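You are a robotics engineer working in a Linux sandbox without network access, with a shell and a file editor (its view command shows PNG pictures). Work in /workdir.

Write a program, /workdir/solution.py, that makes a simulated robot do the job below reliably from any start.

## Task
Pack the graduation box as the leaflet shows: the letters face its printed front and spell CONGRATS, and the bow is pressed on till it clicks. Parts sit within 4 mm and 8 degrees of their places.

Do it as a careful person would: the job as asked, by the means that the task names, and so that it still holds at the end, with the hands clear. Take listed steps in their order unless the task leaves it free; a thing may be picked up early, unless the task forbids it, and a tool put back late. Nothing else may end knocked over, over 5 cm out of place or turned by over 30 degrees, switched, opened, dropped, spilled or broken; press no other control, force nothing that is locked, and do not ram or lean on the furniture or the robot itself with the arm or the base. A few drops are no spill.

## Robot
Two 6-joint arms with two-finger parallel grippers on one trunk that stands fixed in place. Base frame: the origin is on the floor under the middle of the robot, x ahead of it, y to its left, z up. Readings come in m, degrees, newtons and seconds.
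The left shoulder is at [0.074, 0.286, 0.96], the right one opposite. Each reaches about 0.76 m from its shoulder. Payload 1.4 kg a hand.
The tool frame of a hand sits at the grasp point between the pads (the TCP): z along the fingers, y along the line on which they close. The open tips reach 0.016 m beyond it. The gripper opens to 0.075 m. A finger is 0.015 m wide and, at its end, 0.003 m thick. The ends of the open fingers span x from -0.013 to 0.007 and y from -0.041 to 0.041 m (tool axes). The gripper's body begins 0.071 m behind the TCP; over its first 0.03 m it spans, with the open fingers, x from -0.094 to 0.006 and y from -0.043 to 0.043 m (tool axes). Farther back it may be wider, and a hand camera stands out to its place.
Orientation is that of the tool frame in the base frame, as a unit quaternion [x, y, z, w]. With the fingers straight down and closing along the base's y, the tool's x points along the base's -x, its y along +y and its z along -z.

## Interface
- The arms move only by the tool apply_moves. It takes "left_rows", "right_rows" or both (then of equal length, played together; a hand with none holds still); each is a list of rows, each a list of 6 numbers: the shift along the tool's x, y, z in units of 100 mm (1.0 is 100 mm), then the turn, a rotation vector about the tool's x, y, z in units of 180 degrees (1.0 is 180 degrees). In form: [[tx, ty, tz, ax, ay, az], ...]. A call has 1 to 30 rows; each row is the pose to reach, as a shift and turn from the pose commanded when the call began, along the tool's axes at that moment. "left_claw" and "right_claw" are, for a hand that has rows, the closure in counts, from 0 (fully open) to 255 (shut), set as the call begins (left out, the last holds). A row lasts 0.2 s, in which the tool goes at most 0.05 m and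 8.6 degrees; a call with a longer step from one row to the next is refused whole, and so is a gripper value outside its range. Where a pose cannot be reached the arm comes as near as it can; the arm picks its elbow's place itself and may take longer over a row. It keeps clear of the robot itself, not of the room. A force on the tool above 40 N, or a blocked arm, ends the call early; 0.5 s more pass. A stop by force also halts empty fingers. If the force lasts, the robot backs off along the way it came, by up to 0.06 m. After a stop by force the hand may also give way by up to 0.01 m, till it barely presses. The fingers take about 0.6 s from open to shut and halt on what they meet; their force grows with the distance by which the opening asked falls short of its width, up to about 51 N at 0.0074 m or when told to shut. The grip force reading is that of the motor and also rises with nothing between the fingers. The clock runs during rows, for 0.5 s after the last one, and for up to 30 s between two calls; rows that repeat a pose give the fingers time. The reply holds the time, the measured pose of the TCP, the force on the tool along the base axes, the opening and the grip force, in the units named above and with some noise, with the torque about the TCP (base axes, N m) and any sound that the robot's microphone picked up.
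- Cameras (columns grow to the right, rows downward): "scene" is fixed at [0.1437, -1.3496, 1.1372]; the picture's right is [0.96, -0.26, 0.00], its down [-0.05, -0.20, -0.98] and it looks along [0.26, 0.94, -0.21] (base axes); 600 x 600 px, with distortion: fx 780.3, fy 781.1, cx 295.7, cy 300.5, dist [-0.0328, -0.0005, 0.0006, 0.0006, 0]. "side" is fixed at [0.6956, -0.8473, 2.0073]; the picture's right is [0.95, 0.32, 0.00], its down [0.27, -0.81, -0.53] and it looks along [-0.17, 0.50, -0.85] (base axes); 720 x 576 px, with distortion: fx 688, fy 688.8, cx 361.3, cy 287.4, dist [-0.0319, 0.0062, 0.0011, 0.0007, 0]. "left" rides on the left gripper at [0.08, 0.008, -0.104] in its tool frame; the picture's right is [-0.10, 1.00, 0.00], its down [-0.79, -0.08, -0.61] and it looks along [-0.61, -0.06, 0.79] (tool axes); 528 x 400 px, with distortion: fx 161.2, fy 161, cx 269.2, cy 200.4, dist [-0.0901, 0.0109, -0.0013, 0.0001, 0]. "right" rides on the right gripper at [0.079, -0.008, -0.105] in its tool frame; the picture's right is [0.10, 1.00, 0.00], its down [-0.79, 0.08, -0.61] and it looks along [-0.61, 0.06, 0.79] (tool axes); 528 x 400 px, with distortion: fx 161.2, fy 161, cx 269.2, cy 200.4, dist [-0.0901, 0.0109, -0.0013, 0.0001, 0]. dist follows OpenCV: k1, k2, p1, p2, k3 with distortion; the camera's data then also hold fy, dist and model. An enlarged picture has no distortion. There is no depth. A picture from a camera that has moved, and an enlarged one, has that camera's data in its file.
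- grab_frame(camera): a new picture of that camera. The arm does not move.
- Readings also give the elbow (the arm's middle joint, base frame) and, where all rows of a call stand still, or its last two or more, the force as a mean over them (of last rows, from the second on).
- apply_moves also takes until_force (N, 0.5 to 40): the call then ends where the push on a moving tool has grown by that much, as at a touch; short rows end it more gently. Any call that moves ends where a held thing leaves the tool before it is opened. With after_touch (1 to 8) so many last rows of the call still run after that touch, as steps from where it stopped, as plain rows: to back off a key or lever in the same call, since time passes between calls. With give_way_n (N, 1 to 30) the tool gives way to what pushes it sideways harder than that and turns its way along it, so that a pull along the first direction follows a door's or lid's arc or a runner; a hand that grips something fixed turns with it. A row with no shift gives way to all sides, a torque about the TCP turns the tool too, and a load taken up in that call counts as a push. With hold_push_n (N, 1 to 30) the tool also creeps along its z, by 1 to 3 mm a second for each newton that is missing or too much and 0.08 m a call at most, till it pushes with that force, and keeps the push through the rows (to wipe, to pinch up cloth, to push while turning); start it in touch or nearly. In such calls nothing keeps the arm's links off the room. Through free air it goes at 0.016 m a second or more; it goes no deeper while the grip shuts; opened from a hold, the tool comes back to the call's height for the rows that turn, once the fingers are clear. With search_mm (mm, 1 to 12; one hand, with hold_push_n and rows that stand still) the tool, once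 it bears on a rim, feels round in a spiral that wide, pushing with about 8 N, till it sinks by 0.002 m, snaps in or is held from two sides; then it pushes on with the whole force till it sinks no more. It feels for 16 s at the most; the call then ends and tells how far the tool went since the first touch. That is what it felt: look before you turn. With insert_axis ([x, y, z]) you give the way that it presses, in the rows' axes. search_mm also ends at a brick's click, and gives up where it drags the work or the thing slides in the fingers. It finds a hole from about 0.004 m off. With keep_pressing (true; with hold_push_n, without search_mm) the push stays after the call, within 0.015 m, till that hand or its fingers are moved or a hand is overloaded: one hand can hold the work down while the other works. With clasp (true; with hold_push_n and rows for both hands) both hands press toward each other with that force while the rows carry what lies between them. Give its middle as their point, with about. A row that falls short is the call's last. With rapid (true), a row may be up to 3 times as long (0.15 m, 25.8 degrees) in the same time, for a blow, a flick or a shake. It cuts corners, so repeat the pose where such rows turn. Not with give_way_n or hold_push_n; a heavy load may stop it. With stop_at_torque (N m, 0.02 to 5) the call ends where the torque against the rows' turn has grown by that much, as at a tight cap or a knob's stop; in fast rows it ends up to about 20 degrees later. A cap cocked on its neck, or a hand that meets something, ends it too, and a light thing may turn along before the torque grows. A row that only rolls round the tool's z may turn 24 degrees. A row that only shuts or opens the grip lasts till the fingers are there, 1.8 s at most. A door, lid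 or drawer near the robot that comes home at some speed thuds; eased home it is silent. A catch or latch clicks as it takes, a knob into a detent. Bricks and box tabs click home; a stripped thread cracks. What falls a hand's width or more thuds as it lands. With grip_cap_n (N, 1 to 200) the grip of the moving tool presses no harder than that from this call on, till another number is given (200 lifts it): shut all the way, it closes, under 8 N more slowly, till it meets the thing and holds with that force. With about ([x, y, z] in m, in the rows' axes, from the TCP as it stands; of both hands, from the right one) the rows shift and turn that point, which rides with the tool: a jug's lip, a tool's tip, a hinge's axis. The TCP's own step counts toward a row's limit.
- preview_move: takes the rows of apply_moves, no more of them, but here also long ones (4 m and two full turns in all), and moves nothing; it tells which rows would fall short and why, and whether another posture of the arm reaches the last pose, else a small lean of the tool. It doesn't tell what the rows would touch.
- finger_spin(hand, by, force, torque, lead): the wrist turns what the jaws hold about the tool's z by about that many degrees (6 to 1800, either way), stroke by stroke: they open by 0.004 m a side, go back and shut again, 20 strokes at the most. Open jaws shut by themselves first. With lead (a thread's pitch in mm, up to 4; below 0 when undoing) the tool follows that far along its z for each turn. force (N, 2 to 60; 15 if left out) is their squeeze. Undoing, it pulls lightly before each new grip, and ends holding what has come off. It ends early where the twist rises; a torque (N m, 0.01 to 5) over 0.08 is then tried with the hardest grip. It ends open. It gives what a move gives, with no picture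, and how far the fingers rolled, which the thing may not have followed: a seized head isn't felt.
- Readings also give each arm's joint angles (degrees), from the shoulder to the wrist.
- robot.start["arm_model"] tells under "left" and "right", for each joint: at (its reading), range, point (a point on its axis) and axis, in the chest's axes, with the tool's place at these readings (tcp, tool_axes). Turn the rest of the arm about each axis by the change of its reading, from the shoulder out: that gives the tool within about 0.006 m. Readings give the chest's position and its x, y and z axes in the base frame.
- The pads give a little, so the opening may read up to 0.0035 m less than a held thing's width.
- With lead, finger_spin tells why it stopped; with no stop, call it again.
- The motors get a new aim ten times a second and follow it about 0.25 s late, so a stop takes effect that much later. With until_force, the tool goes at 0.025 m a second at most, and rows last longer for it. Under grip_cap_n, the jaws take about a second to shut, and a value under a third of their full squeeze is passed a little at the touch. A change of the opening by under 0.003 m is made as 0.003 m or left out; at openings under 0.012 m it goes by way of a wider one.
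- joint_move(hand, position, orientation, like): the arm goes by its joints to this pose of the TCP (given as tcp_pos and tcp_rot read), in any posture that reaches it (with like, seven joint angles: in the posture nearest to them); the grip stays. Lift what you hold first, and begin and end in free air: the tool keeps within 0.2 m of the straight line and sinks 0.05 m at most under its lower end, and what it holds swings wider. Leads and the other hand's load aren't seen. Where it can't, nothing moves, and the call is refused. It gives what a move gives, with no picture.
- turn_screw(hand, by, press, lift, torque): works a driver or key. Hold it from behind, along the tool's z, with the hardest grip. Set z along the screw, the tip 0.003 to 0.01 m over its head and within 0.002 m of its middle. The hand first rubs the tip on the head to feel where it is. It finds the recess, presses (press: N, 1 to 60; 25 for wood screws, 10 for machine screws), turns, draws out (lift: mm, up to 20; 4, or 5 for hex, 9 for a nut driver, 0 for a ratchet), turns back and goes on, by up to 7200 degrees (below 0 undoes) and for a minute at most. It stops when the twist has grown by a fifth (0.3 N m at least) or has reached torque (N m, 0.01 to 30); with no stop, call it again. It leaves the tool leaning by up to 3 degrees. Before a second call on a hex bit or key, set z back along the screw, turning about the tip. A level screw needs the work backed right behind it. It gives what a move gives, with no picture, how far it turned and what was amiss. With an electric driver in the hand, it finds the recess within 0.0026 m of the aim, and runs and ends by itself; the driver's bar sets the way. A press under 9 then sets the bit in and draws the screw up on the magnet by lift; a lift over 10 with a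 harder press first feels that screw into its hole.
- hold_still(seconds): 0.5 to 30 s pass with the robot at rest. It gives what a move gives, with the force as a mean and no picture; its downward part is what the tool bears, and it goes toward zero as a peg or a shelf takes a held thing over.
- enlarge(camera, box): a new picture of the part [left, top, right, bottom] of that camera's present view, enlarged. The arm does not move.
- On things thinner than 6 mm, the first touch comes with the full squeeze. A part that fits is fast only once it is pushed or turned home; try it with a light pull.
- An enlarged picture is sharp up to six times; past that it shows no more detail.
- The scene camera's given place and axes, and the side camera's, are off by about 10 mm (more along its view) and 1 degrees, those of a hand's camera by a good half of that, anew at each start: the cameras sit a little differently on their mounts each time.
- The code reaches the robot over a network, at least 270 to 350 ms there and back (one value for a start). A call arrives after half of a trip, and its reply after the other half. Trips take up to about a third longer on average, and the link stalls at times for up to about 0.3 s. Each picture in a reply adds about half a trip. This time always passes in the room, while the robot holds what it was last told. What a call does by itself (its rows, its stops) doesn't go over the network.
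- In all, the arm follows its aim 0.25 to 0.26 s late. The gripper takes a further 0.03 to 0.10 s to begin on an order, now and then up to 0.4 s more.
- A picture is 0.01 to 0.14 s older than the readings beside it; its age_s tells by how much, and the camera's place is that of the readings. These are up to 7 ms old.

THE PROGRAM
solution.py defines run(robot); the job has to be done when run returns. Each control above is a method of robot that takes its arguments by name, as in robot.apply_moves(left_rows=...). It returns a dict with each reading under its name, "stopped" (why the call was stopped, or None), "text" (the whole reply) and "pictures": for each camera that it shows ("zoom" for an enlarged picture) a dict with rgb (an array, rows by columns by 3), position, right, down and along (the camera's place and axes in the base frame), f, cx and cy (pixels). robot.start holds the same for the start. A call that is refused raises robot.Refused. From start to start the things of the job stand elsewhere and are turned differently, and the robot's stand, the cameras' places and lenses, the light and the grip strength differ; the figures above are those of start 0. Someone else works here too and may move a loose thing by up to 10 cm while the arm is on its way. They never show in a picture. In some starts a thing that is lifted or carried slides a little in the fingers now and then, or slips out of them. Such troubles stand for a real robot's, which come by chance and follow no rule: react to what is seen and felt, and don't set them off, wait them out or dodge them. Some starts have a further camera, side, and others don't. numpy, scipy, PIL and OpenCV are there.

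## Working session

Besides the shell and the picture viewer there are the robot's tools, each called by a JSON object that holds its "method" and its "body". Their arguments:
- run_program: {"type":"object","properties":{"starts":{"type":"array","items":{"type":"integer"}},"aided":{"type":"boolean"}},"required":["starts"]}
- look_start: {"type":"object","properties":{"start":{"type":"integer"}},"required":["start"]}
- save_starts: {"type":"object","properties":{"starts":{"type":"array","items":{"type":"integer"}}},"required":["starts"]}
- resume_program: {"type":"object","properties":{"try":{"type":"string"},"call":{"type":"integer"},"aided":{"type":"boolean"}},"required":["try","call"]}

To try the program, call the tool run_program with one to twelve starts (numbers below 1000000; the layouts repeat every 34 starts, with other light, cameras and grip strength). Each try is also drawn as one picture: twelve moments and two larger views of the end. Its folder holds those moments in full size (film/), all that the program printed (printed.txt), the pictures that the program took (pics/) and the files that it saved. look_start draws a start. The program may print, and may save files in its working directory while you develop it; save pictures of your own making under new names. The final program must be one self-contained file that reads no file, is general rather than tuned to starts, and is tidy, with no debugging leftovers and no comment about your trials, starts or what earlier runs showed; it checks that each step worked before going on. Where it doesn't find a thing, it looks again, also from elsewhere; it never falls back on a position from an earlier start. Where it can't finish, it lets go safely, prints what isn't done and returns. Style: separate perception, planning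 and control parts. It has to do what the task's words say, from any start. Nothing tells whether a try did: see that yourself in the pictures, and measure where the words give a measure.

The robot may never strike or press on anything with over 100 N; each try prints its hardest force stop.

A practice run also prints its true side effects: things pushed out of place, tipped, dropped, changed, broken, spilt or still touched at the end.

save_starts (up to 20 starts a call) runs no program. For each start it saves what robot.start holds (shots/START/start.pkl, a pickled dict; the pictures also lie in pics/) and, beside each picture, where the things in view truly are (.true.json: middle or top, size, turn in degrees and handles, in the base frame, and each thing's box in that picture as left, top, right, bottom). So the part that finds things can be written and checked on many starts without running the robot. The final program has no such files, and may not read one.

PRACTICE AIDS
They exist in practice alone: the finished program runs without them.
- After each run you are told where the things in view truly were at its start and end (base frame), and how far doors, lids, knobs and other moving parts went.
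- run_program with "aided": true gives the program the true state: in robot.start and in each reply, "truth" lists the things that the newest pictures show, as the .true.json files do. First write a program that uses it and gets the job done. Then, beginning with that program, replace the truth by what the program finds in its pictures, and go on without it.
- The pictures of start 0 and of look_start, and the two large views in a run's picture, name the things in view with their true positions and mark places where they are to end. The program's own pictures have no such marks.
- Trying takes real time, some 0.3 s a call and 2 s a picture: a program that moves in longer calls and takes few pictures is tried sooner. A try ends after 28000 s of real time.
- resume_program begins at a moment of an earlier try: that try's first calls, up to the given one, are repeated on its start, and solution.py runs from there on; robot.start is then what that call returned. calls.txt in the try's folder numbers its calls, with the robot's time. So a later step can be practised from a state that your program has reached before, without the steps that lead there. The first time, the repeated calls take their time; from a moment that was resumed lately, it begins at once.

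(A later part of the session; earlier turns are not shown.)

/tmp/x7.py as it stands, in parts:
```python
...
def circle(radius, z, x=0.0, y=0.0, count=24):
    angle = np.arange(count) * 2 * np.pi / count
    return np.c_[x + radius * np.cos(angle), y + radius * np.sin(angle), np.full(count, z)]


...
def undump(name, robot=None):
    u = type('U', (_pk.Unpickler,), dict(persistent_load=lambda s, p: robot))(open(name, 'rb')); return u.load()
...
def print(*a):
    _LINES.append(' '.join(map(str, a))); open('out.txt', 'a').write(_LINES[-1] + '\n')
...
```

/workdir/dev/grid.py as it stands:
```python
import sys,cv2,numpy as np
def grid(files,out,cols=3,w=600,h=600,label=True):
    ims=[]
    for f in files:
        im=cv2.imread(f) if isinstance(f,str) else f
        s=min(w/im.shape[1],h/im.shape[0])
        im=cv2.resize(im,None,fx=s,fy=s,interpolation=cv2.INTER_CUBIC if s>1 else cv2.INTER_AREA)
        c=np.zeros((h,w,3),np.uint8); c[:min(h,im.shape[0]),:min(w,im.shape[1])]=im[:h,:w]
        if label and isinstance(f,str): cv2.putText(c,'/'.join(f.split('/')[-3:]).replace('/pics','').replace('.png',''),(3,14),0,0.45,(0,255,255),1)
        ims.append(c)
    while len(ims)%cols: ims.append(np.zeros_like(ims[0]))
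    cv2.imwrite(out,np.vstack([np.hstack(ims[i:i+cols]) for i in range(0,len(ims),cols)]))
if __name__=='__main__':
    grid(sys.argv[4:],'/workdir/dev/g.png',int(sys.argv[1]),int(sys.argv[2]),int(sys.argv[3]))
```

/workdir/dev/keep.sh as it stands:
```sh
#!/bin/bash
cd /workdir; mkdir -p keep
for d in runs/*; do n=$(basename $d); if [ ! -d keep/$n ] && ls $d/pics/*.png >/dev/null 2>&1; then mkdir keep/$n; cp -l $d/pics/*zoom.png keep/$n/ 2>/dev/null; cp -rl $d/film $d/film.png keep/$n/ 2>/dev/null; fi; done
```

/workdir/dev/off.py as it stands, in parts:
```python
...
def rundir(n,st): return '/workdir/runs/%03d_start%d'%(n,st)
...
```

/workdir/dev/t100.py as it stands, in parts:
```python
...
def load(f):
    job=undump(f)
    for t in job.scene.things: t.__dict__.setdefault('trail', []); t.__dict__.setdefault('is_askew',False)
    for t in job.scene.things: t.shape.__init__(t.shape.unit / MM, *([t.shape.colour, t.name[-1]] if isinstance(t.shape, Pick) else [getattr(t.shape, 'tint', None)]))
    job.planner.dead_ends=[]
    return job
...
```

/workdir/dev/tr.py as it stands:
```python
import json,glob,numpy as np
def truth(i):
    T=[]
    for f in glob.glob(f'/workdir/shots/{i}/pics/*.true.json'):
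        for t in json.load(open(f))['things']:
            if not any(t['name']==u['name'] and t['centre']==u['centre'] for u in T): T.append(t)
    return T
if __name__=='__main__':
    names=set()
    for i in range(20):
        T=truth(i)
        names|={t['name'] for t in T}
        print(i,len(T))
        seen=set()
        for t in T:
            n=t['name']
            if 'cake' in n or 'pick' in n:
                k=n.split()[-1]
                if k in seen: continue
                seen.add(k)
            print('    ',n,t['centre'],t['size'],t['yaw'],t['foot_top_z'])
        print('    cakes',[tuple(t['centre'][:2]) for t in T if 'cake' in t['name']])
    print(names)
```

```bash
cd /workdir/dev && cat > pin2.py <<'E'
import pickle,numpy as np,collections
import matplotlib; matplotlib.use('Agg'); import matplotlib.pyplot as plt
P=pickle.load(open('pin.pkl','rb'))
print(collections.Counter(len(p['tries']) for p in P))
for p in P:
    if len(p['tries'])>=4: print(p['run'],p['side'][0],'%.3f'%(p['unit']*1e3),p['tries'][0]['n'],' | '.join('%d %.1f %.1f %.2f'%(t['claw'],t['g0']*1e3,t['g'][-1]*1e3,np.mean(t['f'])) for t in p['tries']))
fig,ax=plt.subplots(1,3,figsize=(16,5.5))
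D=np.array([(75*(1-t['claw']/255)-43.7e3*p['unit'],t['g'][-1]*1e3-43.7e3*p['unit'],np.mean(t['f'][1:]),k) for p in P for k,t in enumerate(p['tries'])])
ax[0].scatter(D[:,0],D[:,2],c=D[:,3],s=6,cmap='jet'); ax[0].set_xlabel('cmd-w')
ax[1].scatter(D[:,1],D[:,2],c=D[:,3],s=6,cmap='jet'); ax[1].set_xlabel('gap-w')
ax[2].scatter(D[:,1]-D[:,0],D[:,2],c=D[:,3],s=6,cmap='jet'); ax[2].set_xlabel('gap-cmd')
for a in ax: a.grid()
plt.tight_layout(); plt.savefig('g.png',dpi=80)
E
python pin2.py; grep -l 'grip_cap\|\.grip(' x*.py e*.py g*.py a*.py t*.py | tr '\n' ' '
```

```text
x9.py e1.py t147.py t153.py t62.py t65.py t72.py t80.py t81.py t82.py Traceback (most recent call last):
  File "/workdir/dev/pin2.py", line 2, in <module>
    import matplotlib; matplotlib.use('Agg'); import matplotlib.pyplot as plt
    ^^^^^^^^^^^^^^^^^
ModuleNotFoundError: No module named 'matplotlib'
```

```bash
cd /workdir/dev && cat > pin2.py <<'E'
import pickle,numpy as np,collections,cv2
P=pickle.load(open('pin.pkl','rb'))
print(collections.Counter(len(p['tries']) for p in P))
for p in P:
    if len(p['tries'])>=4: print(p['run'],p['side'][0],'%.3f'%(p['unit']*1e3),p['tries'][0]['n'],' | '.join('%d %.1f %.1f %.2f'%(t['claw'],t['g0']*1e3,t['g'][-1]*1e3,np.mean(t['f'])) for t in p['tries']))
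D=np.array([(75*(1-t['claw']/255)-43.7e3*p['unit'],t['g'][-1]*1e3-43.7e3*p['unit'],np.mean(t['f'][1:]),k) for p in P for k,t in enumerate(p['tries'])])
def sc(x,y,c,xl,yl,label):
    im=np.full((450,500,3),255,np.uint8); X=lambda v:int((v-xl[0])/(xl[1]-xl[0])*500); Y=lambda v:int(450-(v-yl[0])/(yl[1]-yl[0])*450)
    for v in range(int(xl[0]),int(xl[1])+1): cv2.line(im,(X(v),0),(X(v),450),(220,220,220)); cv2.putText(im,str(v),(X(v),445),0,.4,(0,0,0))
    for v in range(int(yl[0]),int(yl[1])+1): cv2.line(im,(0,Y(v)),(500,Y(v)),(220,220,220)); cv2.putText(im,str(v),(2,Y(v)),0,.4,(0,0,0))
    C=[(255,0,0),(0,160,0),(0,160,255),(0,0,255),(255,0,255),(0,0,0)]
    for a,b,k in zip(x,y,c): cv2.circle(im,(X(a),Y(b)),1+int(k>2),C[min(int(k),5)],-1)
    cv2.putText(im,label,(30,15),0,.5,(0,0,0)); return im
cv2.imwrite('g.png',np.hstack([sc(D[:,0],D[:,2],D[:,3],(-7,1),(-.3,5),'cmd-w'),sc(D[:,1],D[:,2],D[:,3],(-7,1),(-.3,5),'gap-w'),sc(D[:,1]-D[:,0],D[:,2],D[:,3],(-4,3),(-.3,5),'gap-cmd')]))
E
python pin2.py; cat x9.py; cat e1.py | head -40
```

```text
Counter({1: 712, 2: 112, 3: 23, 5: 6, 4: 4, 10: 4, 14: 1, 6: 1, 7: 1})
076_start27 r 1.001 98 110 34.2 42.5 0.30 | 112 41.8 41.8 0.45 | 114 42.1 41.8 0.45 | 116 40.7 40.7 0.52 | 118 40.0 40.0 0.93
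076_start27 r 1.001 350 110 42.8 42.8 0.08 | 112 42.1 42.1 0.33 | 114 41.0 41.0 0.45 | 116 40.3 40.0 0.80
078_start57 l 0.977 284 113 41.4 41.4 0.47 | 115 42.1 40.2 0.42 | 117 40.3 40.3 0.55 | 119 38.2 38.2 1.33
078_start57 l 0.977 498 113 41.6 41.6 0.05 | 115 41.6 41.6 0.08 | 117 40.6 40.6 0.03 | 119 39.7 39.7 0.08 | 121 39.7 39.7 0.08 | 123 38.6 38.6 0.05 | 125 38.6 38.6 0.08 | 127 37.6 37.6 0.08 | 130 36.6 36.6 0.15 | 132 36.6 36.6 0.08
078_start57 l 0.977 576 113 41.6 41.6 0.05 | 115 41.6 41.6 0.00 | 117 40.6 40.6 0.05 | 119 39.7 39.7 0.08 | 121 39.7 39.7 0.03 | 123 38.6 38.6 0.00 | 125 38.6 38.6 0.05 | 127 37.6 37.6 0.10 | 130 36.6 36.6 0.03 | 132 36.6 36.6 0.03
078_start57 l 0.977 679 113 41.6 41.6 0.05 | 115 41.6 41.6 0.03 | 117 40.6 40.6 0.05 | 119 39.7 39.7 0.08 | 121 39.7 39.7 0.03 | 123 38.6 38.6 0.38 | 125 38.6 38.6 0.05 | 127 37.6 37.6 0.03 | 130 36.6 36.6 0.43 | 132 35.7 35.7 0.25
078_start57 l 0.977 757 113 41.8 41.8 0.03 | 115 40.6 40.6 0.08 | 117 40.6 40.6 0.05 | 119 39.7 39.7 0.05 | 121 39.7 39.7 0.10 | 123 38.7 38.7 0.05 | 125 38.7 38.7 0.05 | 127 37.8 37.8 0.25 | 130 37.0 37.0 0.03 | 132 35.8 35.8 0.05
079_start57 l 0.977 500 113 41.8 41.8 0.40 | 115 41.8 41.8 0.10 | 117 40.6 40.6 0.27 | 119 39.7 39.7 0.37 | 121 39.7 39.7 0.08 | 123 38.7 38.7 0.17 | 125 38.7 38.7 0.03 | 127 37.8 37.8 0.08 | 130 36.8 36.8 0.08 | 132 35.8 35.8 0.10 | 134 35.8 35.8 0.08 | 136 34.7 34.7 0.08 | 138 34.7 34.7 0.03 | 140 33.8 33.8 0.73
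088_start99 r 0.939 703 119 40.3 40.3 0.38 | 121 39.4 39.4 0.35 | 123 40.0 40.0 0.08 | 125 38.1 38.1 0.68
088_start99 r 0.939 871 119 40.0 40.0 0.45 | 121 39.0 39.0 0.23 | 123 39.0 39.0 0.32 | 125 38.1 38.1 0.45 | 127 35.8 35.8 1.23
088_start99 r 0.939 924 119 40.0 40.0 0.03 | 121 39.0 39.0 0.45 | 123 39.0 39.0 0.50 | 125 38.1 38.1 0.30 | 127 37.4 37.4 0.50 | 129 35.5 35.5 1.45
088_start99 r 0.939 1065 119 40.0 40.0 0.45 | 121 39.0 39.0 0.27 | 123 40.0 39.0 0.28 | 125 38.1 38.1 0.50 | 127 35.8 35.8 1.45
088_start99 r 0.939 1122 119 40.0 40.0 0.08 | 121 39.0 39.0 0.33 | 123 39.0 39.0 0.28 | 125 38.1 38.1 0.40 | 127 36.2 36.2 1.38
088_start99 r 0.939 1185 119 40.0 40.0 0.40 | 121 39.0 39.0 0.03 | 123 39.0 39.0 0.22 | 125 37.8 37.8 0.32 | 127 37.8 37.8 0.25 | 129 36.8 36.8 0.30 | 131 34.6 34.6 1.20
089_start104 l 0.938 98 119 40.5 39.5 0.32 | 121 39.1 39.0 0.32 | 123 38.6 38.6 0.33 | 125 39.3 38.0 0.12 | 127 38.8 36.9 0.68
089_start104 l 0.938 260 119 40.1 40.1 0.03 | 121 39.0 39.0 0.00 | 123 39.0 39.0 0.08 | 125 38.2 38.2 0.47 | 127 38.8 37.0 0.70
089_start104 r 0.938 369 119 40.5 40.5 0.08 | 121 39.5 39.5 0.33 | 123 38.6 38.6 0.20 | 125 39.3 37.4 0.60
def run(robot):
    import traceback
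    ch=lambda col:''.join('0123456789abcdefghijklmnopqrstuvwxyz'[int(np.clip(round(x),0,35))] for x in col)
    try:
        spy, job = resume(robot); sc = job.scene
        cakes = sorted(sc.cakes, key=lambda c: length(c.middle - job.arms['left'].model.base))
        for cake, (op, more) in zip(cakes, [(18, 1), (26, 1), (26, 3.5), (22, 1)] * 2):
            def step():
                out = []
                mv = job.planner.cheapest(cake, job.planner.taking(cake, cake.pose)); h = job.hand(mv.side); arm = h.arm; s = arm.side
                az = lambda p: np.arctan2(p[1, 1], p[0, 1]); w = 44.8 * cake.shape.unit; G = turn(Z, -wrap(az(mv.grasp), np.pi / 4)) @ mv.grasp
                T = h.reach_for(cake, cake.pose @ G, opening(cake.shape)); q = arm.joints
                def go(g, n=1, dz=0, **o):
                    r = spy.apply_moves(**{s + '_rows': [[0, 0, dz, 0, 0, 0]] + [[0] * 6] * (n - 1)}, **o, **(arm.jaws(g) if g is not None else {})); arm.note(r); return r
                for i in range(40):
                    go(w + op * MM, grip_cap_n=200)
                    p = go(w - (4.2 + more) * MM, 2, -0.02, grip_cap_n=2)
                    a = go(w - 0.0042, 3, grip_cap_n=200)
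                    out.append([(p[s + '_finger_gap'] - w) / MM, 2 * (w - a[s + '_finger_gap']) / MM, 2 * a[s + '_gripper_force'], bool(p['stopped']), bool(a['stopped'])])
                    if np.abs(arm.joints - q).max() > 0.7 * DEG or a['stopped']: arm.anchor()
                out = np.array(out); print('#', op, more, '%.0f' % out[:, 0].min(), *map(ch, out[:, 1:3].T), *out[:, 3:].sum(0))
                arm.open_to(opening(cake.shape)); h.rise()
                return True
            job.persist(step)
    except Trouble as e: _b.print('TROUBLE', e)
    except Exception as e: print(traceback.format_exc()); _b.print('CRASH', repr(e)[:100])
    finally: finish(_b._SPY)
from ed import *
sub('25_shapes.py',
 ('''    """How a part is held: at spots (x, y, azimuth of the hand, cost), with the fingertips above a floor."""
''','''    """How a part is held: at spots (x, y, azimuth of the hand, cost), with the fingertips above a floor.

    A delicate part is squashed by a set amount only, since a capped force is passed at the touch.
    """
'''),
 ('''    squash: float = 0
''','''    squash: float = 0
    turn_costs: tuple = (0,)
'''),
 ('''    symmetry, grip = 24, Grip([(0, 0, 0, 0), (-5, 0, 0, 3), (-9, 0, 0, 6)], 24, 15, 44.8, 1, squash=3.3)
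''','''    # It is held best by its flat sides, where the lines of icing end.
    symmetry, grip = 24, Grip([(0, 0, 0, 0), (-5, 0, 0, 3), (-9, 0, 0, 6)], 24, 15, 43.7, 200, squash=1, turn_costs=(0, 5, 5))
'''),
 ('Grip([(0, 0, 0, 0)], 20, 6, 48, 4, squash=48)','Grip([(0, 0, 0, 0)], 20, 6, 48, 4)\n    is_springy = True'),
 ('is_hand = snug = False','is_hand = is_springy = snug = False'),
 ('    plan_yaws = np.arange(0, 180, 3) * DEG\n','    plan_yaws, tolerance = np.arange(0, 180, 3) * DEG, 2.2 * MM\n'),
 ('HALF_WAY, wobble, pivot = 26.5 / MIDDLE, 3 * DEG, MIDDLE','HALF_WAY, wobble, pivot, tolerance = 26.5 / MIDDLE, 3 * DEG, MIDDLE, 1.4 * MM'),
 ('grip, least_support = Grip([(0, 0, 90 * DEG, 0)], MIDDLE - 4, 0, 29, 12, slack=8), 0.5','grip, sure_support = Grip([(0, 0, 90 * DEG, 0)], MIDDLE - 4, 0, 29, 12, slack=8), 0.9'))
sub('45_survey.py',('if shape.grip.squash else 1','if shape.is_springy else 1'),
 ('''        x, z, angle = lattice([-5 * MM, 0, 5 * MM], [0, -5 * MM, -10 * MM], [-10 * DEG, 10 * DEG]).T
''','''        slides = lattice([-5, 0, 5], [0, -5, -10], [-10, 10]), lattice([0], [0], [-45, -32, -20, -5, 5, 20, 32, 45])
        x, z, angle = (np.concatenate(slides) * [MM, MM, DEG]).T
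'''),('merit(first) + 0.1','merit(first) + 0.4 * (1 - shape.sure_support)'))
sub('55_moves.py',('''def closure(shape):
    """Soft parts are squashed by a set amount only, since the capped force overshoots at times."""
    return max(0, shape.grip.width * shape.unit - shape.grip.squash * MM) if shape.grip.squash else 0


''',''),
('''        return self.costs(thing, pose, opening(thing.shape))
''','''        shape = thing.shape
        return self.costs(thing, pose, opening(shape)) + np.resize(shape.grip.turn_costs, shape.symmetry)[:, None]
'''))
cut('60_control.py','    def grip(self',None,'''    def grip(self, force, gap=0.0):
        self.sounds = ""
        self.send([self.command] * 2, grip_cap_n=force, **self.jaws(gap))
```

View /workdir/dev/g.png

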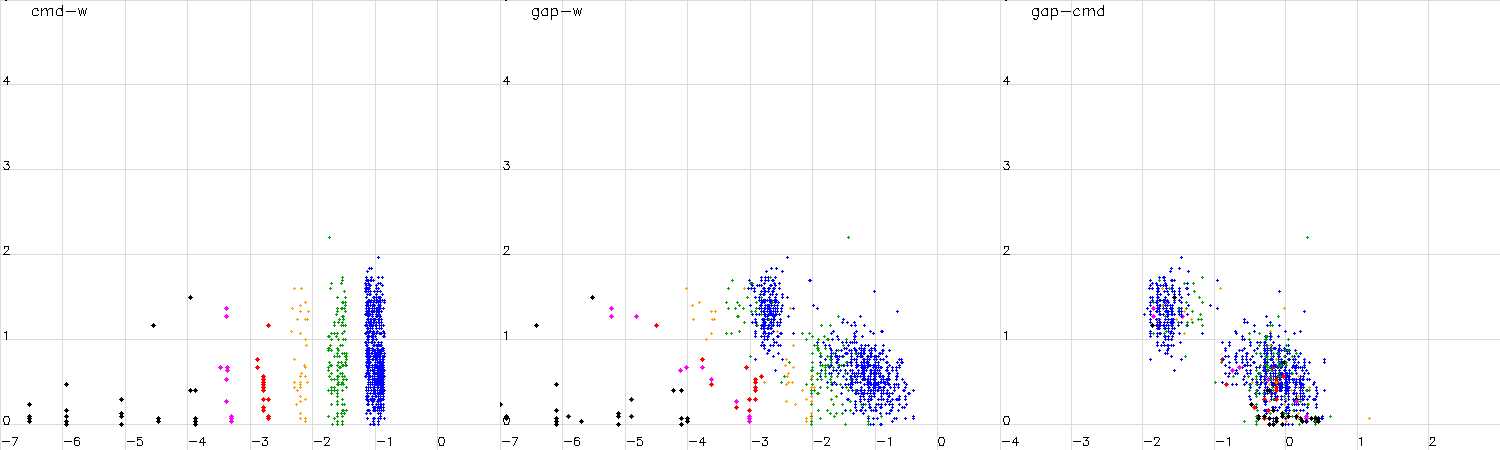

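{"method": "resume_program", "body": {"try": "runs/089_start104", "call": 121}}

```text
start 104: the program ran to its end; ended at 242 s after 1 calls; force stops 0; side effects: grad cake broken; picture: runs/092_start104/film.png
truly, at the start (base frame, m): graduation gift box middle [0.634, -0.003, 0.75], turned 73.0 degrees; card insert middle [0.733, -0.425, 0.754], turned 22.0 degrees; chocolate bite cake middle [0.527, 0.239, 0.757], turned 108.0 degrees; lemon bite cake middle [0.444, 0.358, 0.757], turned 125.0 degrees; red velvet bite cake middle [0.41, 0.181, 0.757], turned -19.0 degrees; lemon bite cake middle [0.44, 0.253, 0.757], turned 87.0 degrees; lemon bite cake middle [0.596, 0.327, 0.757], turned 127.0 degrees; red velvet bite cake middle [0.602, 0.469, 0.757], turned 39.0 degrees; lemon bite cake middle [0.479, 0.073, 0.757], turned -180.0 degrees; chocolate bite cake middle [0.468, 0.435, 0.757], turned 133.0 degrees; red letter pick middle [0.429, -0.283, 0.768], turned -96.0 degrees; orange letter pick middle [0.474, -0.338, 0.768], turned -96.0 degrees; yellow letter pick middle [0.44, -0.186, 0.768], turned -96.0 degrees; green letter pick middle [0.485, -0.241, 0.768], turned -96.0 degrees; teal letter pick middle [0.423, -0.332, 0.768], turned -96.0 degrees; blue letter pick middle [0.49, -0.192, 0.768], turned -96.0 degrees
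truly, at the end (base frame, m): graduation gift box middle [0.634, -0.003, 0.75], turned 73.0 degrees; card insert middle [0.733, -0.425, 0.754], turned 22.0 degrees; chocolate bite cake middle [0.527, 0.239, 0.757], turned 108.0 degrees; lemon bite cake middle [0.444, 0.358, 0.757], turned 125.0 degrees; red velvet bite cake middle [0.41, 0.181, 0.757], turned -19.0 degrees; lemon bite cake middle [0.44, 0.253, 0.757], turned 87.0 degrees; lemon bite cake middle [0.596, 0.327, 0.757], turned 127.0 degrees; red velvet bite cake middle [0.602, 0.469, 0.757], turned 39.0 degrees; lemon bite cake middle [0.479, 0.073, 0.757], turned -180.0 degrees; chocolate bite cake middle [0.468, 0.435, 0.757], turned 133.0 degrees; red letter pick middle [0.429, -0.283, 0.768], turned -96.0 degrees; orange letter pick middle [0.474, -0.338, 0.768], turned -96.0 degrees; yellow letter pick middle [0.44, -0.186, 0.768], turned -96.0 degrees; green letter pick middle [0.485, -0.241, 0.768], turned -96.0 degrees; teal letter pick middle [0.423, -0.332, 0.768], turned -96.0 degrees; blue letter pick middle [0.49, -0.192, 0.768], turned -96.0 degrees
```

```bash
cd /workdir && cat solution.py | head -5
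```

```text
def run(robot):
    robot.hold_still(seconds=0.5)
```

{"method": "resume_program", "body": {"try": "runs/089_start104", "call": 109}}

```text
start 104: the program ran to its end; ended at 225 s after 1 calls; force stops 0; side effects: none; picture: runs/093_start104/film.png
truly, at the start (base frame, m): graduation gift box middle [0.634, -0.003, 0.75], turned 73.0 degrees; card insert middle [0.733, -0.425, 0.754], turned 22.0 degrees; chocolate bite cake middle [0.527, 0.239, 0.757], turned 108.0 degrees; lemon bite cake middle [0.444, 0.358, 0.757], turned 125.0 degrees; red velvet bite cake middle [0.41, 0.181, 0.757], turned -19.0 degrees; lemon bite cake middle [0.44, 0.253, 0.757], turned 87.0 degrees; lemon bite cake middle [0.596, 0.327, 0.757], turned 127.0 degrees; red velvet bite cake middle [0.602, 0.469, 0.757], turned 39.0 degrees; lemon bite cake middle [0.479, 0.073, 0.757], turned -180.0 degrees; chocolate bite cake middle [0.468, 0.435, 0.757], turned 133.0 degrees; red letter pick middle [0.429, -0.283, 0.768], turned -96.0 degrees; orange letter pick middle [0.474, -0.338, 0.768], turned -96.0 degrees; yellow letter pick middle [0.44, -0.186, 0.768], turned -96.0 degrees; green letter pick middle [0.485, -0.241, 0.768], turned -96.0 degrees; teal letter pick middle [0.423, -0.332, 0.768], turned -96.0 degrees; blue letter pick middle [0.49, -0.192, 0.768], turned -96.0 degrees
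truly, at the end (base frame, m): graduation gift box middle [0.634, -0.003, 0.75], turned 73.0 degrees; card insert middle [0.733, -0.425, 0.754], turned 22.0 degrees; chocolate bite cake middle [0.527, 0.239, 0.757], turned 108.0 degrees; lemon bite cake middle [0.444, 0.358, 0.757], turned 125.0 degrees; red velvet bite cake middle [0.41, 0.181, 0.757], turned -19.0 degrees; lemon bite cake middle [0.44, 0.253, 0.757], turned 87.0 degrees; lemon bite cake middle [0.596, 0.327, 0.757], turned 127.0 degrees; red velvet bite cake middle [0.602, 0.469, 0.757], turned 39.0 degrees; lemon bite cake middle [0.479, 0.073, 0.757], turned -180.0 degrees; chocolate bite cake middle [0.468, 0.435, 0.757], turned 133.0 degrees; red letter pick middle [0.429, -0.283, 0.768], turned -96.0 degrees; orange letter pick middle [0.474, -0.338, 0.768], turned -96.0 degrees; yellow letter pick middle [0.44, -0.186, 0.768], turned -96.0 degrees; green letter pick middle [0.485, -0.241, 0.768], turned -96.0 degrees; teal letter pick middle [0.423, -0.332, 0.768], turned -96.0 degrees; blue letter pick middle [0.49, -0.192, 0.768], turned -96.0 degrees
```

```bash
cd /workdir/dev && python - <<'E'
import pickle,numpy as np,collections
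P=pickle.load(open('pin.pkl','rb'))
R=collections.defaultdict(list)
for p in P: R[p['run']].append(p)
def c(t):
    d=t['g'][-1]*1e3-75*(1-t['claw']/255); f=np.mean(t['f'])
    return ('H' if d<-1.05 else str(min(9,int(f*10))))+('!' if t['stopped'] else '')+('~' if abs(t['g0']-t['g'][-1])>4e-4 else '')
for r,ps in sorted(R.items(),key=lambda x:x[1][0]['unit']):
    print(r[:3],r[9:].ljust(3),'%.3f'%(ps[0]['unit']*1e3),' '.join(p['side'][0]+''.join(map(c,p['tries'])) for p in ps)[:110])
E
```

```text
074 81  0.921 l7! l6! l4! r2~7! r2~H l6! l6 rH l9!~ l3
062 13  0.921 l6 l1!6~ rH
072 47  0.922 lH r6~ r6! lH~ lH lH r6 l6~
082 90  0.924 lH r5! l5!H lH lH rH l6~ lH lH lH
085 56  0.924 l6! r5!H! lH l6~ l4~7! r9!~ lH l5~6! l8 l7~
075 22  0.926 lH! r6 l9 r9 lH lH lH l3~ l5 l4
082 74  0.927 r9! l9 l9 rH! l8! l9! l6! l4~49~ l6 l8!
073 40  0.929 l6 rH~ l4 r2~1H~ l6 l5 l4 l25 l3 l9!
072 45  0.931 l5! l9~ l4! l4 l6! l6 l6~ l7~ l9~ l7~
073 36  0.936 l5! l6! l9~ lH lH! lH! l4~ l6! l8!
089 105 0.937 l25
082 70  0.937 l8! l6! l4!6~ l7~ lH l9~ lH lH lH!
072 37  0.938 l6! l8 l5! l3! l5 l6~ lH! lH lH
064 2   0.938 l8~ lH! lH l7~ lH lH lH lH lH!
089 104 0.938 l3~331~6~ lH l00047~ r436 r0326~ l9 l7! l4H! lH lH! lH
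088 99  0.939 lH rH! rH lH lH lH! lH lH r26 rH r3306! r5~2H r56 r25H r4234H r04535!H! r35~H r1~7! r422~5H r0324H r402323H r3
088 96  0.939 l5
074 71  0.939 l6!
076 28  0.939 l5!9! lH rH lH lH lH lH! l9! l9!
082 65  0.940 lH! r44H! r9! lH lH! lH lH lH
063 42  0.940 r14~ rH r013~ r5! l4! l7! l39 l4 l4! l9!
062 8   0.940 r6
064 15  0.940 l7! l5 l8! l7! lH! lH! lH l8! l8! l6!
076 31  0.941 l9! r2!9! rH! l5! l6! l5!9! l6! l54H
073 49  0.942 lH l019 l8~ l7~ l6! l4! lH lH lH l3~
072 76  0.942 l6 r4~ l7! r5 l5 r4 l5 l3! l8 l6
078 58  0.942 l7! l7 l8 l6! l7! l7 l36~ l8! l7! l3H l4!H!
066 17  0.942 lH
073 85  0.944 l4! l8~ l7~ l4~ l2~H l4 l6 l3 l5!
071 51  0.944 l2~7 l5 l3 l6 l6 l6 l5 l5 l7!
078 119 0.945 l8 l4H l55!9! l8 l7! l1!7! l3~8! l1~56!~ l7! l8 l49!
085 92  0.945 l6 l3H! l37! l4~7! lH l3~6! l8~ l7~ l8~ l4~6 l28
087 92  0.945 rH
075 24  0.947 lH lH l7~ l6~ l1~03
088 94  0.948 lH! lH! l8! l8! l7! l6! lH lH! lH lH!
075 26  0.949 l23! l2~1!9! lH l4~ l6~ l5~ l3 l4 l5~ l4~ l5
076 32  0.950 l349! r9~ rH lH rH lH lH lH lH l8! l6!
082 66  0.952 rH lH lH r9! lH lH lH l4~9! lH lH
089 106 0.952 r5!H! r3!8! r7~ rH l35! r3H l4~6! l1~5~ l5!
082 72  0.952 r5H! rH~ rH rH lH r3!9! lH lH
089 100 0.953 r48! lH lH r5!H! lH! lH l5~6! lH! lH lH
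074 82  0.954 lH l9 l9! l9! l9 l5 l9!~ l8~ lH lH lH! lH
064 14  0.954 lH lH r5! lH lH lH! lH! r8!
063 14  0.954 lH lH lH! l4~ lH lH lH lH!
073 120 0.954 r8! r8! lH lH! lH r8 lH r9 rH
071 41  0.955 lH! l19 rH l6! r5! l7! lH lH l9~ l6~ l3!~ rH
074 75  0.956 l4 l09 r8! r4 l0~5 r014 r8! l6 l3 l5! r4! r7! l8 l3!
072 48  0.956 l7 l7~ l5 l5! l37! lH l6~ l2~H l8! l5
068 52  0.957 r7~ r8! l21~8! l8 l6 r4!
071 86  0.957 r9~ rH r3~ l5~ l5~ r8~ r5~ l6~ r9~ r7~
076 29  0.961 l6! l5!H! l46! lH! lH l4!~7! r6! lH
082 63  0.962 l9! l59! l8~ l4~7! l6~ l49! r3~7! l6
075 25  0.963 l4~ lH lH lH l1~1H lH lH! lH lH lH
062 16  0.966 l7! l8! l7! l3! lH lH lH lH lH lH
073 50  0.968 rH l8! l9! lH lH lH lH lH lH r6!
074 69  0.970 l4 l1H! l5 l7~ lH l6~ l5 l8 l6! l2H! l5~
089 103 0.970 lH l8 l5H! l59! l9~ l5~7! l8 l6! l5H
073 87  0.971 l8 l7! l6 l9~ lH l7! l29! lH l3~
066 19  0.971 l128 l3~ l3~ l3 l4 l9! l7! l6! l4 l4! l3 l6 l9 l6!
072 35  0.971 lH~ lH lH lH l5~ lH lH lH lH
068 53  0.974 l3 l5! l7 l3! l14 l7~ l9~ lH lH
075 20  0.974 l8! rH r9~ r6! l6! l7! l5! l6 l7
072 73  0.976 l9! l5 l4 l4 lH! l2~1~H! lH lH lH
089 107 0.977 lH! l46! l7~ lH lH lH lH lH lH lH lH
078 57  0.977 lH l43!H! l1~H! l44~5H r55 l3~4H l5~H l7! l0000000010 l0000000100 l0000030042 l0000100200
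079 57  0.977 l41230100010007
080 57  0.977 lH! lH l2~7
071 39  0.977 lH! l4 lH lH lH lH lH l1~7 lH
075 23  0.979 l6~ l3! l5! r6 r4! l6! l3!
075 21  0.983 l6 r4~ l7! r5 l5 l6 l4 r5
078 55  0.983 l8 r3H l6 r5 l4H! l38! r8 r8
073 80  0.986 l4! rH! rH! rH l7! l4 l5 l5
078 111 0.987 l7! lH! lH lH lH lH l9! l6! lH! lH
064 9   0.987 lH lH lH! lH lH
072 43  0.988 lH l7! l7! l6! lH lH lH! lH lH
089 102 0.988 l7! l7! l9! l6 l6 l7! lH! lH lH lH!
066 9   0.989 lH! lH lH lH lH lH! lH lH lH! l8! l6
063 0   0.989 l5! l4! r4! l28! l5! l3!7! l29! l3
074 77  0.989 l5~ l3! l5 l5 l5 l24! l9~ l2~8! l5! l6! l7 r5!~ l8
082 68  0.990 lH lH l17! lH l3~H! l2~H! l5!9! l6 l49! l2~H l7~
073 34  0.990 l4~ l6~ r5 l6~ l5! l3 l27! lH r9~
078 67  0.990 l8! l4~H! l4H! lH lH l7~ lH! l7 l6! l9
063 12  0.991 r5 r5 l8 l4 l4 l7 l7! l7!
062 12  0.991 r7! r6 r5~ r4 l8! l7 r9!~ l3
089 101 0.991 lH l6 l6 lH l6~ lH l9! l57! lH l3~6!
074 44  0.993 l5~ l5 l5! l4 l8! l6! l5 l4 l5 l6~ lH r5! r4! r3 r8! r6!
076 33  0.994 l7! l4!9! lH lH l5~ lH l9! l5~ lH
076 27  1.001 r3!~4459! lH r6!~ rH r0348 lH lH! rH lH lH! lH lH
088 95  1.001 rH! rH! l6! rH lH! lH l7~ r7! lH r1!9! lH lH!
088 98  1.002 l4!9! l39! l56! l6! l6 l9~ l6~ l7~ l9~ l9!~ l7 l7 l8~ l5~6!
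078 64  1.003 l8! l5!8! l6~ l7 l38! l5~ l37! l9 l9~ l3~8 l8 lH l5~6!
076 30  1.003 l9~ l7~ l8~ l9~ l7~ l6 l4H r7 l7 l9! l8~ l7~ l6~ l5! l6 l7
078 61  1.004 r47 r5H l4H! l8! l6 r3H l47 l26! l2!~9! l6~ lH
```

```bash
cd /workdir/dev && python - <<'E'
from off import *
L=undump(rundir(88,99)+'/log.pkl')['log']
keys=set()
for n,name,kw,e in L:
    for t in e.get('truth',[]): keys|=set(t)
print(keys); print(sorted(L[-1][3]))
print([t for t in L[-3][3].get('truth',[]) if 'choc' in t['name']][:1])
L=undump(rundir(89,104)+'/log.pkl')['log']
for n,name,kw,e in L:
    if 95<n<127 and name!='enlarge': print(n,name[:4],kw.get('left_claw',''),e['clock'],e['left_finger_gap'],e['left_gripper_force'],e['left_tcp_pos'],e['left_force'])
print(L[115][3]['text'])
E
```

```text
{'centre', 'size', 'name', 'foot_top_z', 'yaw', 'tilt'}
['5.42 times; it has an f, cx and cy of its own', 'cam', 'stopped', 'text', 'truth']
[{'name': 'chocolate bite cake', 'centre': [0.468, -0.208, 0.76], 'size': [0.043, 0.043, 0.037], 'yaw': 36.0, 'tilt': 0, 'foot_top_z': [0.742, 0.779]}]
96 appl  205.3 0.0591 0.0 [0.4739, 0.0734, 0.7708] [-0.5, 0.7, 0.2]
98 appl 119 208.0 0.0405 0.1 [0.4739, 0.0734, 0.7708] [-1.5, 0.9, -0.3]
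99 hold  209.3 0.0395 0.0 [0.4739, 0.0734, 0.7708] [-1.2, 1.2, 0.3]
100 hold  210.6 0.0395 0.5 [0.4739, 0.0734, 0.7708] [-1.0, 0.8, 0.8]
101 hold  211.8 0.0395 0.2 [0.4739, 0.0734, 0.7708] [-0.6, 0.8, 0.3]
102 hold  213.1 0.0395 0.6 [0.4739, 0.0734, 0.7708] [-0.4, 0.7, 0.1]
103 appl 54 214.5 0.0597 0.0 [0.4739, 0.0734, 0.7708] [-1.7, 2.0, 0.0]
104 appl 121 216.6 0.0391 0.8 [0.4739, 0.0733, 0.7708] [-1.0, 0.9, 0.2]
105 hold  217.9 0.039 0.1 [0.4739, 0.0733, 0.7708] [-0.9, 0.7, 0.2]
106 hold  219.2 0.039 0.6 [0.4739, 0.0733, 0.7708] [-0.9, 0.3, -0.1]
107 hold  220.5 0.039 0.0 [0.4739, 0.0733, 0.7708] [-1.1, 0.7, -0.5]
108 hold  221.8 0.039 0.6 [0.4739, 0.0733, 0.7708] [-1.5, -0.1, -0.4]
109 appl 54 223.2 0.0591 0.1 [0.4739, 0.0733, 0.7708] [-1.2, 1.3, -1.1]
110 appl 123 225.4 0.0386 0.6 [0.4739, 0.0733, 0.7708] [-1.5, 1.3, 0.3]
111 hold  226.7 0.0386 0.5 [0.4739, 0.0733, 0.7708] [-0.1, 1.2, 1.0]
112 hold  228.0 0.0386 0.2 [0.4739, 0.0733, 0.7708] [-0.8, 0.6, 0.5]
113 hold  229.2 0.0386 0.3 [0.4739, 0.0733, 0.7708] [-1.8, 1.3, 0.8]
114 hold  230.6 0.0386 0.3 [0.4739, 0.0733, 0.7708] [-1.8, 0.9, 0.2]
115 appl 54 231.9 0.0597 0.1 [0.4739, 0.0733, 0.7708] [-0.6, -0.1, -0.6]
116 appl 125 234.1 0.0393 0.0 [0.4739, 0.0733, 0.7708] [-1.2, -0.2, 0.8]
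117 hold  235.3 0.0378 0.0 [0.4739, 0.0733, 0.7708] [-1.5, 1.5, 0.1]
118 hold  236.6 0.038 0.2 [0.4739, 0.0733, 0.7708] [-1.5, 0.7, 1.3]
119 hold  237.9 0.038 0.3 [0.4739, 0.0733, 0.7708] [-0.5, 1.3, -0.5]
120 hold  239.2 0.038 0.0 [0.4739, 0.0733, 0.7708] [-2.0, 0.8, 0.5]
121 appl 54 240.6 0.0591 0.0 [0.4739, 0.0733, 0.7708] [-0.6, 0.5, 0.9]
122 appl 127 242.9 0.0388 0.0 [0.4739, 0.0733, 0.7708] [-1.6, 1.6, 0.4]
123 hold  244.2 0.0369 0.8 [0.4739, 0.0733, 0.7708] [-0.5, 1.3, 1.0]
124 hold  245.4 0.0369 0.7 [0.4739, 0.0733, 0.7708] [-1.3, -0.3, -0.1]
125 hold  246.7 0.0369 0.6 [0.4739, 0.0733, 0.7708] [-1.6, 0.3, 0.4]
126 hold  248.0 0.0369 0.6 [0.4739, 0.0733, 0.7708] [-1.4, 1.4, 1.0]
clock: 234.1
left_tcp_pos: [0.4739, 0.0733, 0.7708]
left_tcp_rot: [0.225, 0.968, -0.029, 0.104]
left_force: [-1.2, -0.2, 0.8]
left_mean force: [-0.91, 0.97, 0.09]
left_moment: [0.03, -0.04, -0.04]
left_finger_gap: 0.0393
left_gripper_force: 0.0
left_joint angles: [28.5, 53.5, 0.0, 74.1, 39.9, 90.0, 2.3]
left_elbow: [0.2641, 0.189, 1.1172]
right_tcp_pos: [0.3079, -0.4756, 0.9896]
right_tcp_rot: [0.303, 0.952, -0.014, 0.044]
right_force: [2.2, -1.1, 0.5]
right_mean force: [2.03, -1.05, 1.0]
right_moment: [0.0, -0.01, 0.01]
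right_finger_gap: 0.0749
right_gripper_force: 0.2
right_joint angles: [-35.3, 11.7, 0.0, 88.8, 74.3, 90.0, 0.0]
right_elbow: [0.12, -0.3429, 1.218]
left joints allow a turn about the tool's z of: [120.0, -110.0]
chest position: [-0.0, 0.0, 0.9599]
chest axes: [[1.0, 0.0, 0.0], [0.0, 1.0, 0.0], [0.0, 0.0, 1.0]]
```

```bash
cd /workdir && cat > dev/pinch_exp.py <<'E'
import sys
open('/workdir/solution.py','w').write('''
def run(robot):
    Z=[[0]*6]*2
    for pre,claw,N in %s:
        out=[]
        for i in range(N):
            robot.apply_moves(left_rows=Z,left_claw=pre)
            r=robot.apply_moves(left_rows=Z,left_claw=claw,grip_cap_n=200)
            h=robot.hold_still(seconds=0.5)
            d=h["left_finger_gap"]*1e3-75*(1-claw/255); d0=r["left_finger_gap"]*1e3-75*(1-claw/255)
            out.append("%%.0f/%%.0f:%%.0f%%s"%%(d0*2,d*2,h["left_gripper_force"]*10,"!" if r["stopped"] else ""))
        print(pre,claw," ".join(out))
    robot.apply_moves(left_rows=Z,left_claw=54)
''' % sys.argv[1])
E
python dev/pinch_exp.py "[(54,119,25),(54,121,25),(106,119,15),(106,121,15)]"
```

```text
(no output)
```

{"method": "resume_program", "body": {"try": "runs/089_start104", "call": 109}}

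```text
start 104: the program ran to its end; ended at 602 s after 241 calls; force stops 0; side effects: none; picture: runs/094_start104/film.png
truly, at the start (base frame, m): graduation gift box middle [0.634, -0.003, 0.75], turned 73.0 degrees; card insert middle [0.733, -0.425, 0.754], turned 22.0 degrees; chocolate bite cake middle [0.527, 0.239, 0.757], turned 108.0 degrees; lemon bite cake middle [0.444, 0.358, 0.757], turned 125.0 degrees; red velvet bite cake middle [0.41, 0.181, 0.757], turned -19.0 degrees; lemon bite cake middle [0.44, 0.253, 0.757], turned 87.0 degrees; lemon bite cake middle [0.596, 0.327, 0.757], turned 127.0 degrees; red velvet bite cake middle [0.602, 0.469, 0.757], turned 39.0 degrees; lemon bite cake middle [0.479, 0.073, 0.757], turned -180.0 degrees; chocolate bite cake middle [0.468, 0.435, 0.757], turned 133.0 degrees; red letter pick middle [0.429, -0.283, 0.768], turned -96.0 degrees; orange letter pick middle [0.474, -0.338, 0.768], turned -96.0 degrees; yellow letter pick middle [0.44, -0.186, 0.768], turned -96.0 degrees; green letter pick middle [0.485, -0.241, 0.768], turned -96.0 degrees; teal letter pick middle [0.423, -0.332, 0.768], turned -96.0 degrees; blue letter pick middle [0.49, -0.192, 0.768], turned -96.0 degrees
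truly, at the end (base frame, m): graduation gift box middle [0.634, -0.003, 0.75], turned 73.0 degrees; card insert middle [0.733, -0.425, 0.754], turned 22.0 degrees; chocolate bite cake middle [0.527, 0.239, 0.757], turned 108.0 degrees; lemon bite cake middle [0.444, 0.358, 0.757], turned 125.0 degrees; red velvet bite cake middle [0.41, 0.181, 0.757], turned -19.0 degrees; lemon bite cake middle [0.44, 0.253, 0.757], turned 87.0 degrees; lemon bite cake middle [0.596, 0.327, 0.757], turned 127.0 degrees; red velvet bite cake middle [0.602, 0.469, 0.757], turned 39.0 degrees; lemon bite cake middle [0.479, 0.073, 0.757], turned -180.0 degrees; chocolate bite cake middle [0.468, 0.435, 0.757], turned 133.0 degrees; red letter pick middle [0.429, -0.283, 0.768], turned -96.0 degrees; orange letter pick middle [0.474, -0.338, 0.768], turned -96.0 degrees; yellow letter pick middle [0.44, -0.186, 0.768], turned -96.0 degrees; green letter pick middle [0.485, -0.241, 0.768], turned -96.0 degrees; teal letter pick middle [0.423, -0.332, 0.768], turned -96.0 degrees; blue letter pick middle [0.49, -0.192, 0.768], turned -96.0 degrees
54 119 0/0:4 0/0:0 0/0:0 0/0:0 0/0:0 0/0:2 0/0:1 0/0:0 0/0:0 0/0:0 0/0:2 0/0:1 0/0:3 0/0:0 0/0:0 0/0:0 0/0:2 0/0:1 0/0:1 0/0:0 0/0:1 0/0:1 0/0:0 0/0:0 0/0:1
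54 121 -1/-1:2 -1/-1:2 -0/-0:3 -0/-0:9 -0/-0:6 -0/-0:1 0/0:1 0/0:3 0/0:5 0/0:3 1/1:6 1/1:1 -1/-1:1 -1/-1:11 -1/-1:4 -0/-0:6 -0/-0:8 -0/-0:6 -0/-0:1 0/0:2 0/0:5 0/0:2 0/0:2 1/1:7 1/1:3
106 119 -1/-1:4 -1/-1:3 -0/-0:5 -0/-0:6 -0/-0:3 -0/-0:0 -0/-0:2 -0/-0:0 -0/-0:1 -0/-0:0 -0/-0:2 -0/-0:0 -0/-0:0 -0/-0:1 -0/-0:0
106 121 -1/-1:2 -1/-1:5 -1/-1:8 -1/-1:3 -1/-1:3 -1/-1:7 -0/-0:4 -0/-0:2 -0/-0:2 0/-0:1 0/0:0 0/0:2 0/0:5 0/0:1 1/1:5
```

```bash
cd /workdir && python dev/pinch_exp.py "[(106,123,25),(106,125,25),(106,127,25)]"
```

```text
(no output)
```

{"method": "resume_program", "body": {"try": "runs/089_start104", "call": 109}}

```text
start 104: the program ran to its end; ended at 567 s after 226 calls; force stops 0; side effects: grad cake broken; picture: runs/095_start104/film.png
truly, at the start (base frame, m): graduation gift box middle [0.634, -0.003, 0.75], turned 73.0 degrees; card insert middle [0.733, -0.425, 0.754], turned 22.0 degrees; chocolate bite cake middle [0.527, 0.239, 0.757], turned 108.0 degrees; lemon bite cake middle [0.444, 0.358, 0.757], turned 125.0 degrees; red velvet bite cake middle [0.41, 0.181, 0.757], turned -19.0 degrees; lemon bite cake middle [0.44, 0.253, 0.757], turned 87.0 degrees; lemon bite cake middle [0.596, 0.327, 0.757], turned 127.0 degrees; red velvet bite cake middle [0.602, 0.469, 0.757], turned 39.0 degrees; lemon bite cake middle [0.479, 0.073, 0.757], turned -180.0 degrees; chocolate bite cake middle [0.468, 0.435, 0.757], turned 133.0 degrees; red letter pick middle [0.429, -0.283, 0.768], turned -96.0 degrees; orange letter pick middle [0.474, -0.338, 0.768], turned -96.0 degrees; yellow letter pick middle [0.44, -0.186, 0.768], turned -96.0 degrees; green letter pick middle [0.485, -0.241, 0.768], turned -96.0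 degrees; teal letter pick middle [0.423, -0.332, 0.768], turned -96.0 degrees; blue letter pick middle [0.49, -0.192, 0.768], turned -96.0 degrees
truly, at the end (base frame, m): graduation gift box middle [0.634, -0.003, 0.75], turned 73.0 degrees; card insert middle [0.733, -0.425, 0.754], turned 22.0 degrees; chocolate bite cake middle [0.527, 0.239, 0.757], turned 108.0 degrees; lemon bite cake middle [0.444, 0.358, 0.757], turned 125.0 degrees; red velvet bite cake middle [0.41, 0.181, 0.757], turned -19.0 degrees; lemon bite cake middle [0.44, 0.253, 0.757], turned 87.0 degrees; lemon bite cake middle [0.596, 0.327, 0.757], turned 127.0 degrees; red velvet bite cake middle [0.602, 0.469, 0.757], turned 39.0 degrees; lemon bite cake middle [0.479, 0.073, 0.757], turned -180.0 degrees; chocolate bite cake middle [0.468, 0.435, 0.757], turned 133.0 degrees; red letter pick middle [0.429, -0.283, 0.768], turned -96.0 degrees; orange letter pick middle [0.474, -0.338, 0.768], turned -96.0 degrees; yellow letter pick middle [0.44, -0.186, 0.768], turned -96.0 degrees; green letter pick middle [0.485, -0.241, 0.768], turned -96.0 degrees; teal letter pick middle [0.423, -0.332, 0.768], turned -96.0 degrees; blue letter pick middle [0.49, -0.192, 0.768], turned -96.0 degrees
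106 123 -0/-0:6 -0/-0:4 -0/-0:3 -0/-0:2 -0/-0:2 0/0:3 0/0:1 0/0:2 0/0:2 1/1:2 1/1:10 -0/-0:1 -0/-0:13 -0/-0:2 -0/-0:2 -0/-0:2 -0/-0:3 -0/-0:2 0/0:2 0/0:2 0/0:5 0/0:5 1/1:1 1/1:4 1/1:0
106 125 0/0:1 -0/-0:3 -0/-0:3 -0/-0:9 0/0:6 0/0:1 0/0:1 -0/-0:3 -0/-0:5 -0/-0:3 -0/-0:6 -0/-0:1 0/0:1 0/0:11 0/0:4 0/0:6 1/1:8 1/1:6 1/1:1 1/1:2 1/1:5 -1/-1:2 -0/-0:2 -0/-0:7 -0/-0:3
106 127 -3/2:0 -0/-0:5 -0/-0:2 -0/-0:8 -0/-0:5 0/0:5 0/0:3 -0/-0:5 -0/-0:7 -0/-0:4 -0/-0:10 -0/-0:3 -0/-0:3 -0/-0:0 -0/-0:3 -0/-0:2 -0/-0:5 -1/-1:8 -0/-0:3 -0/-0:3 -0/-0:7 -0/-0:4 -0/-0:2 -0/-0:2 -0/-0:1
```

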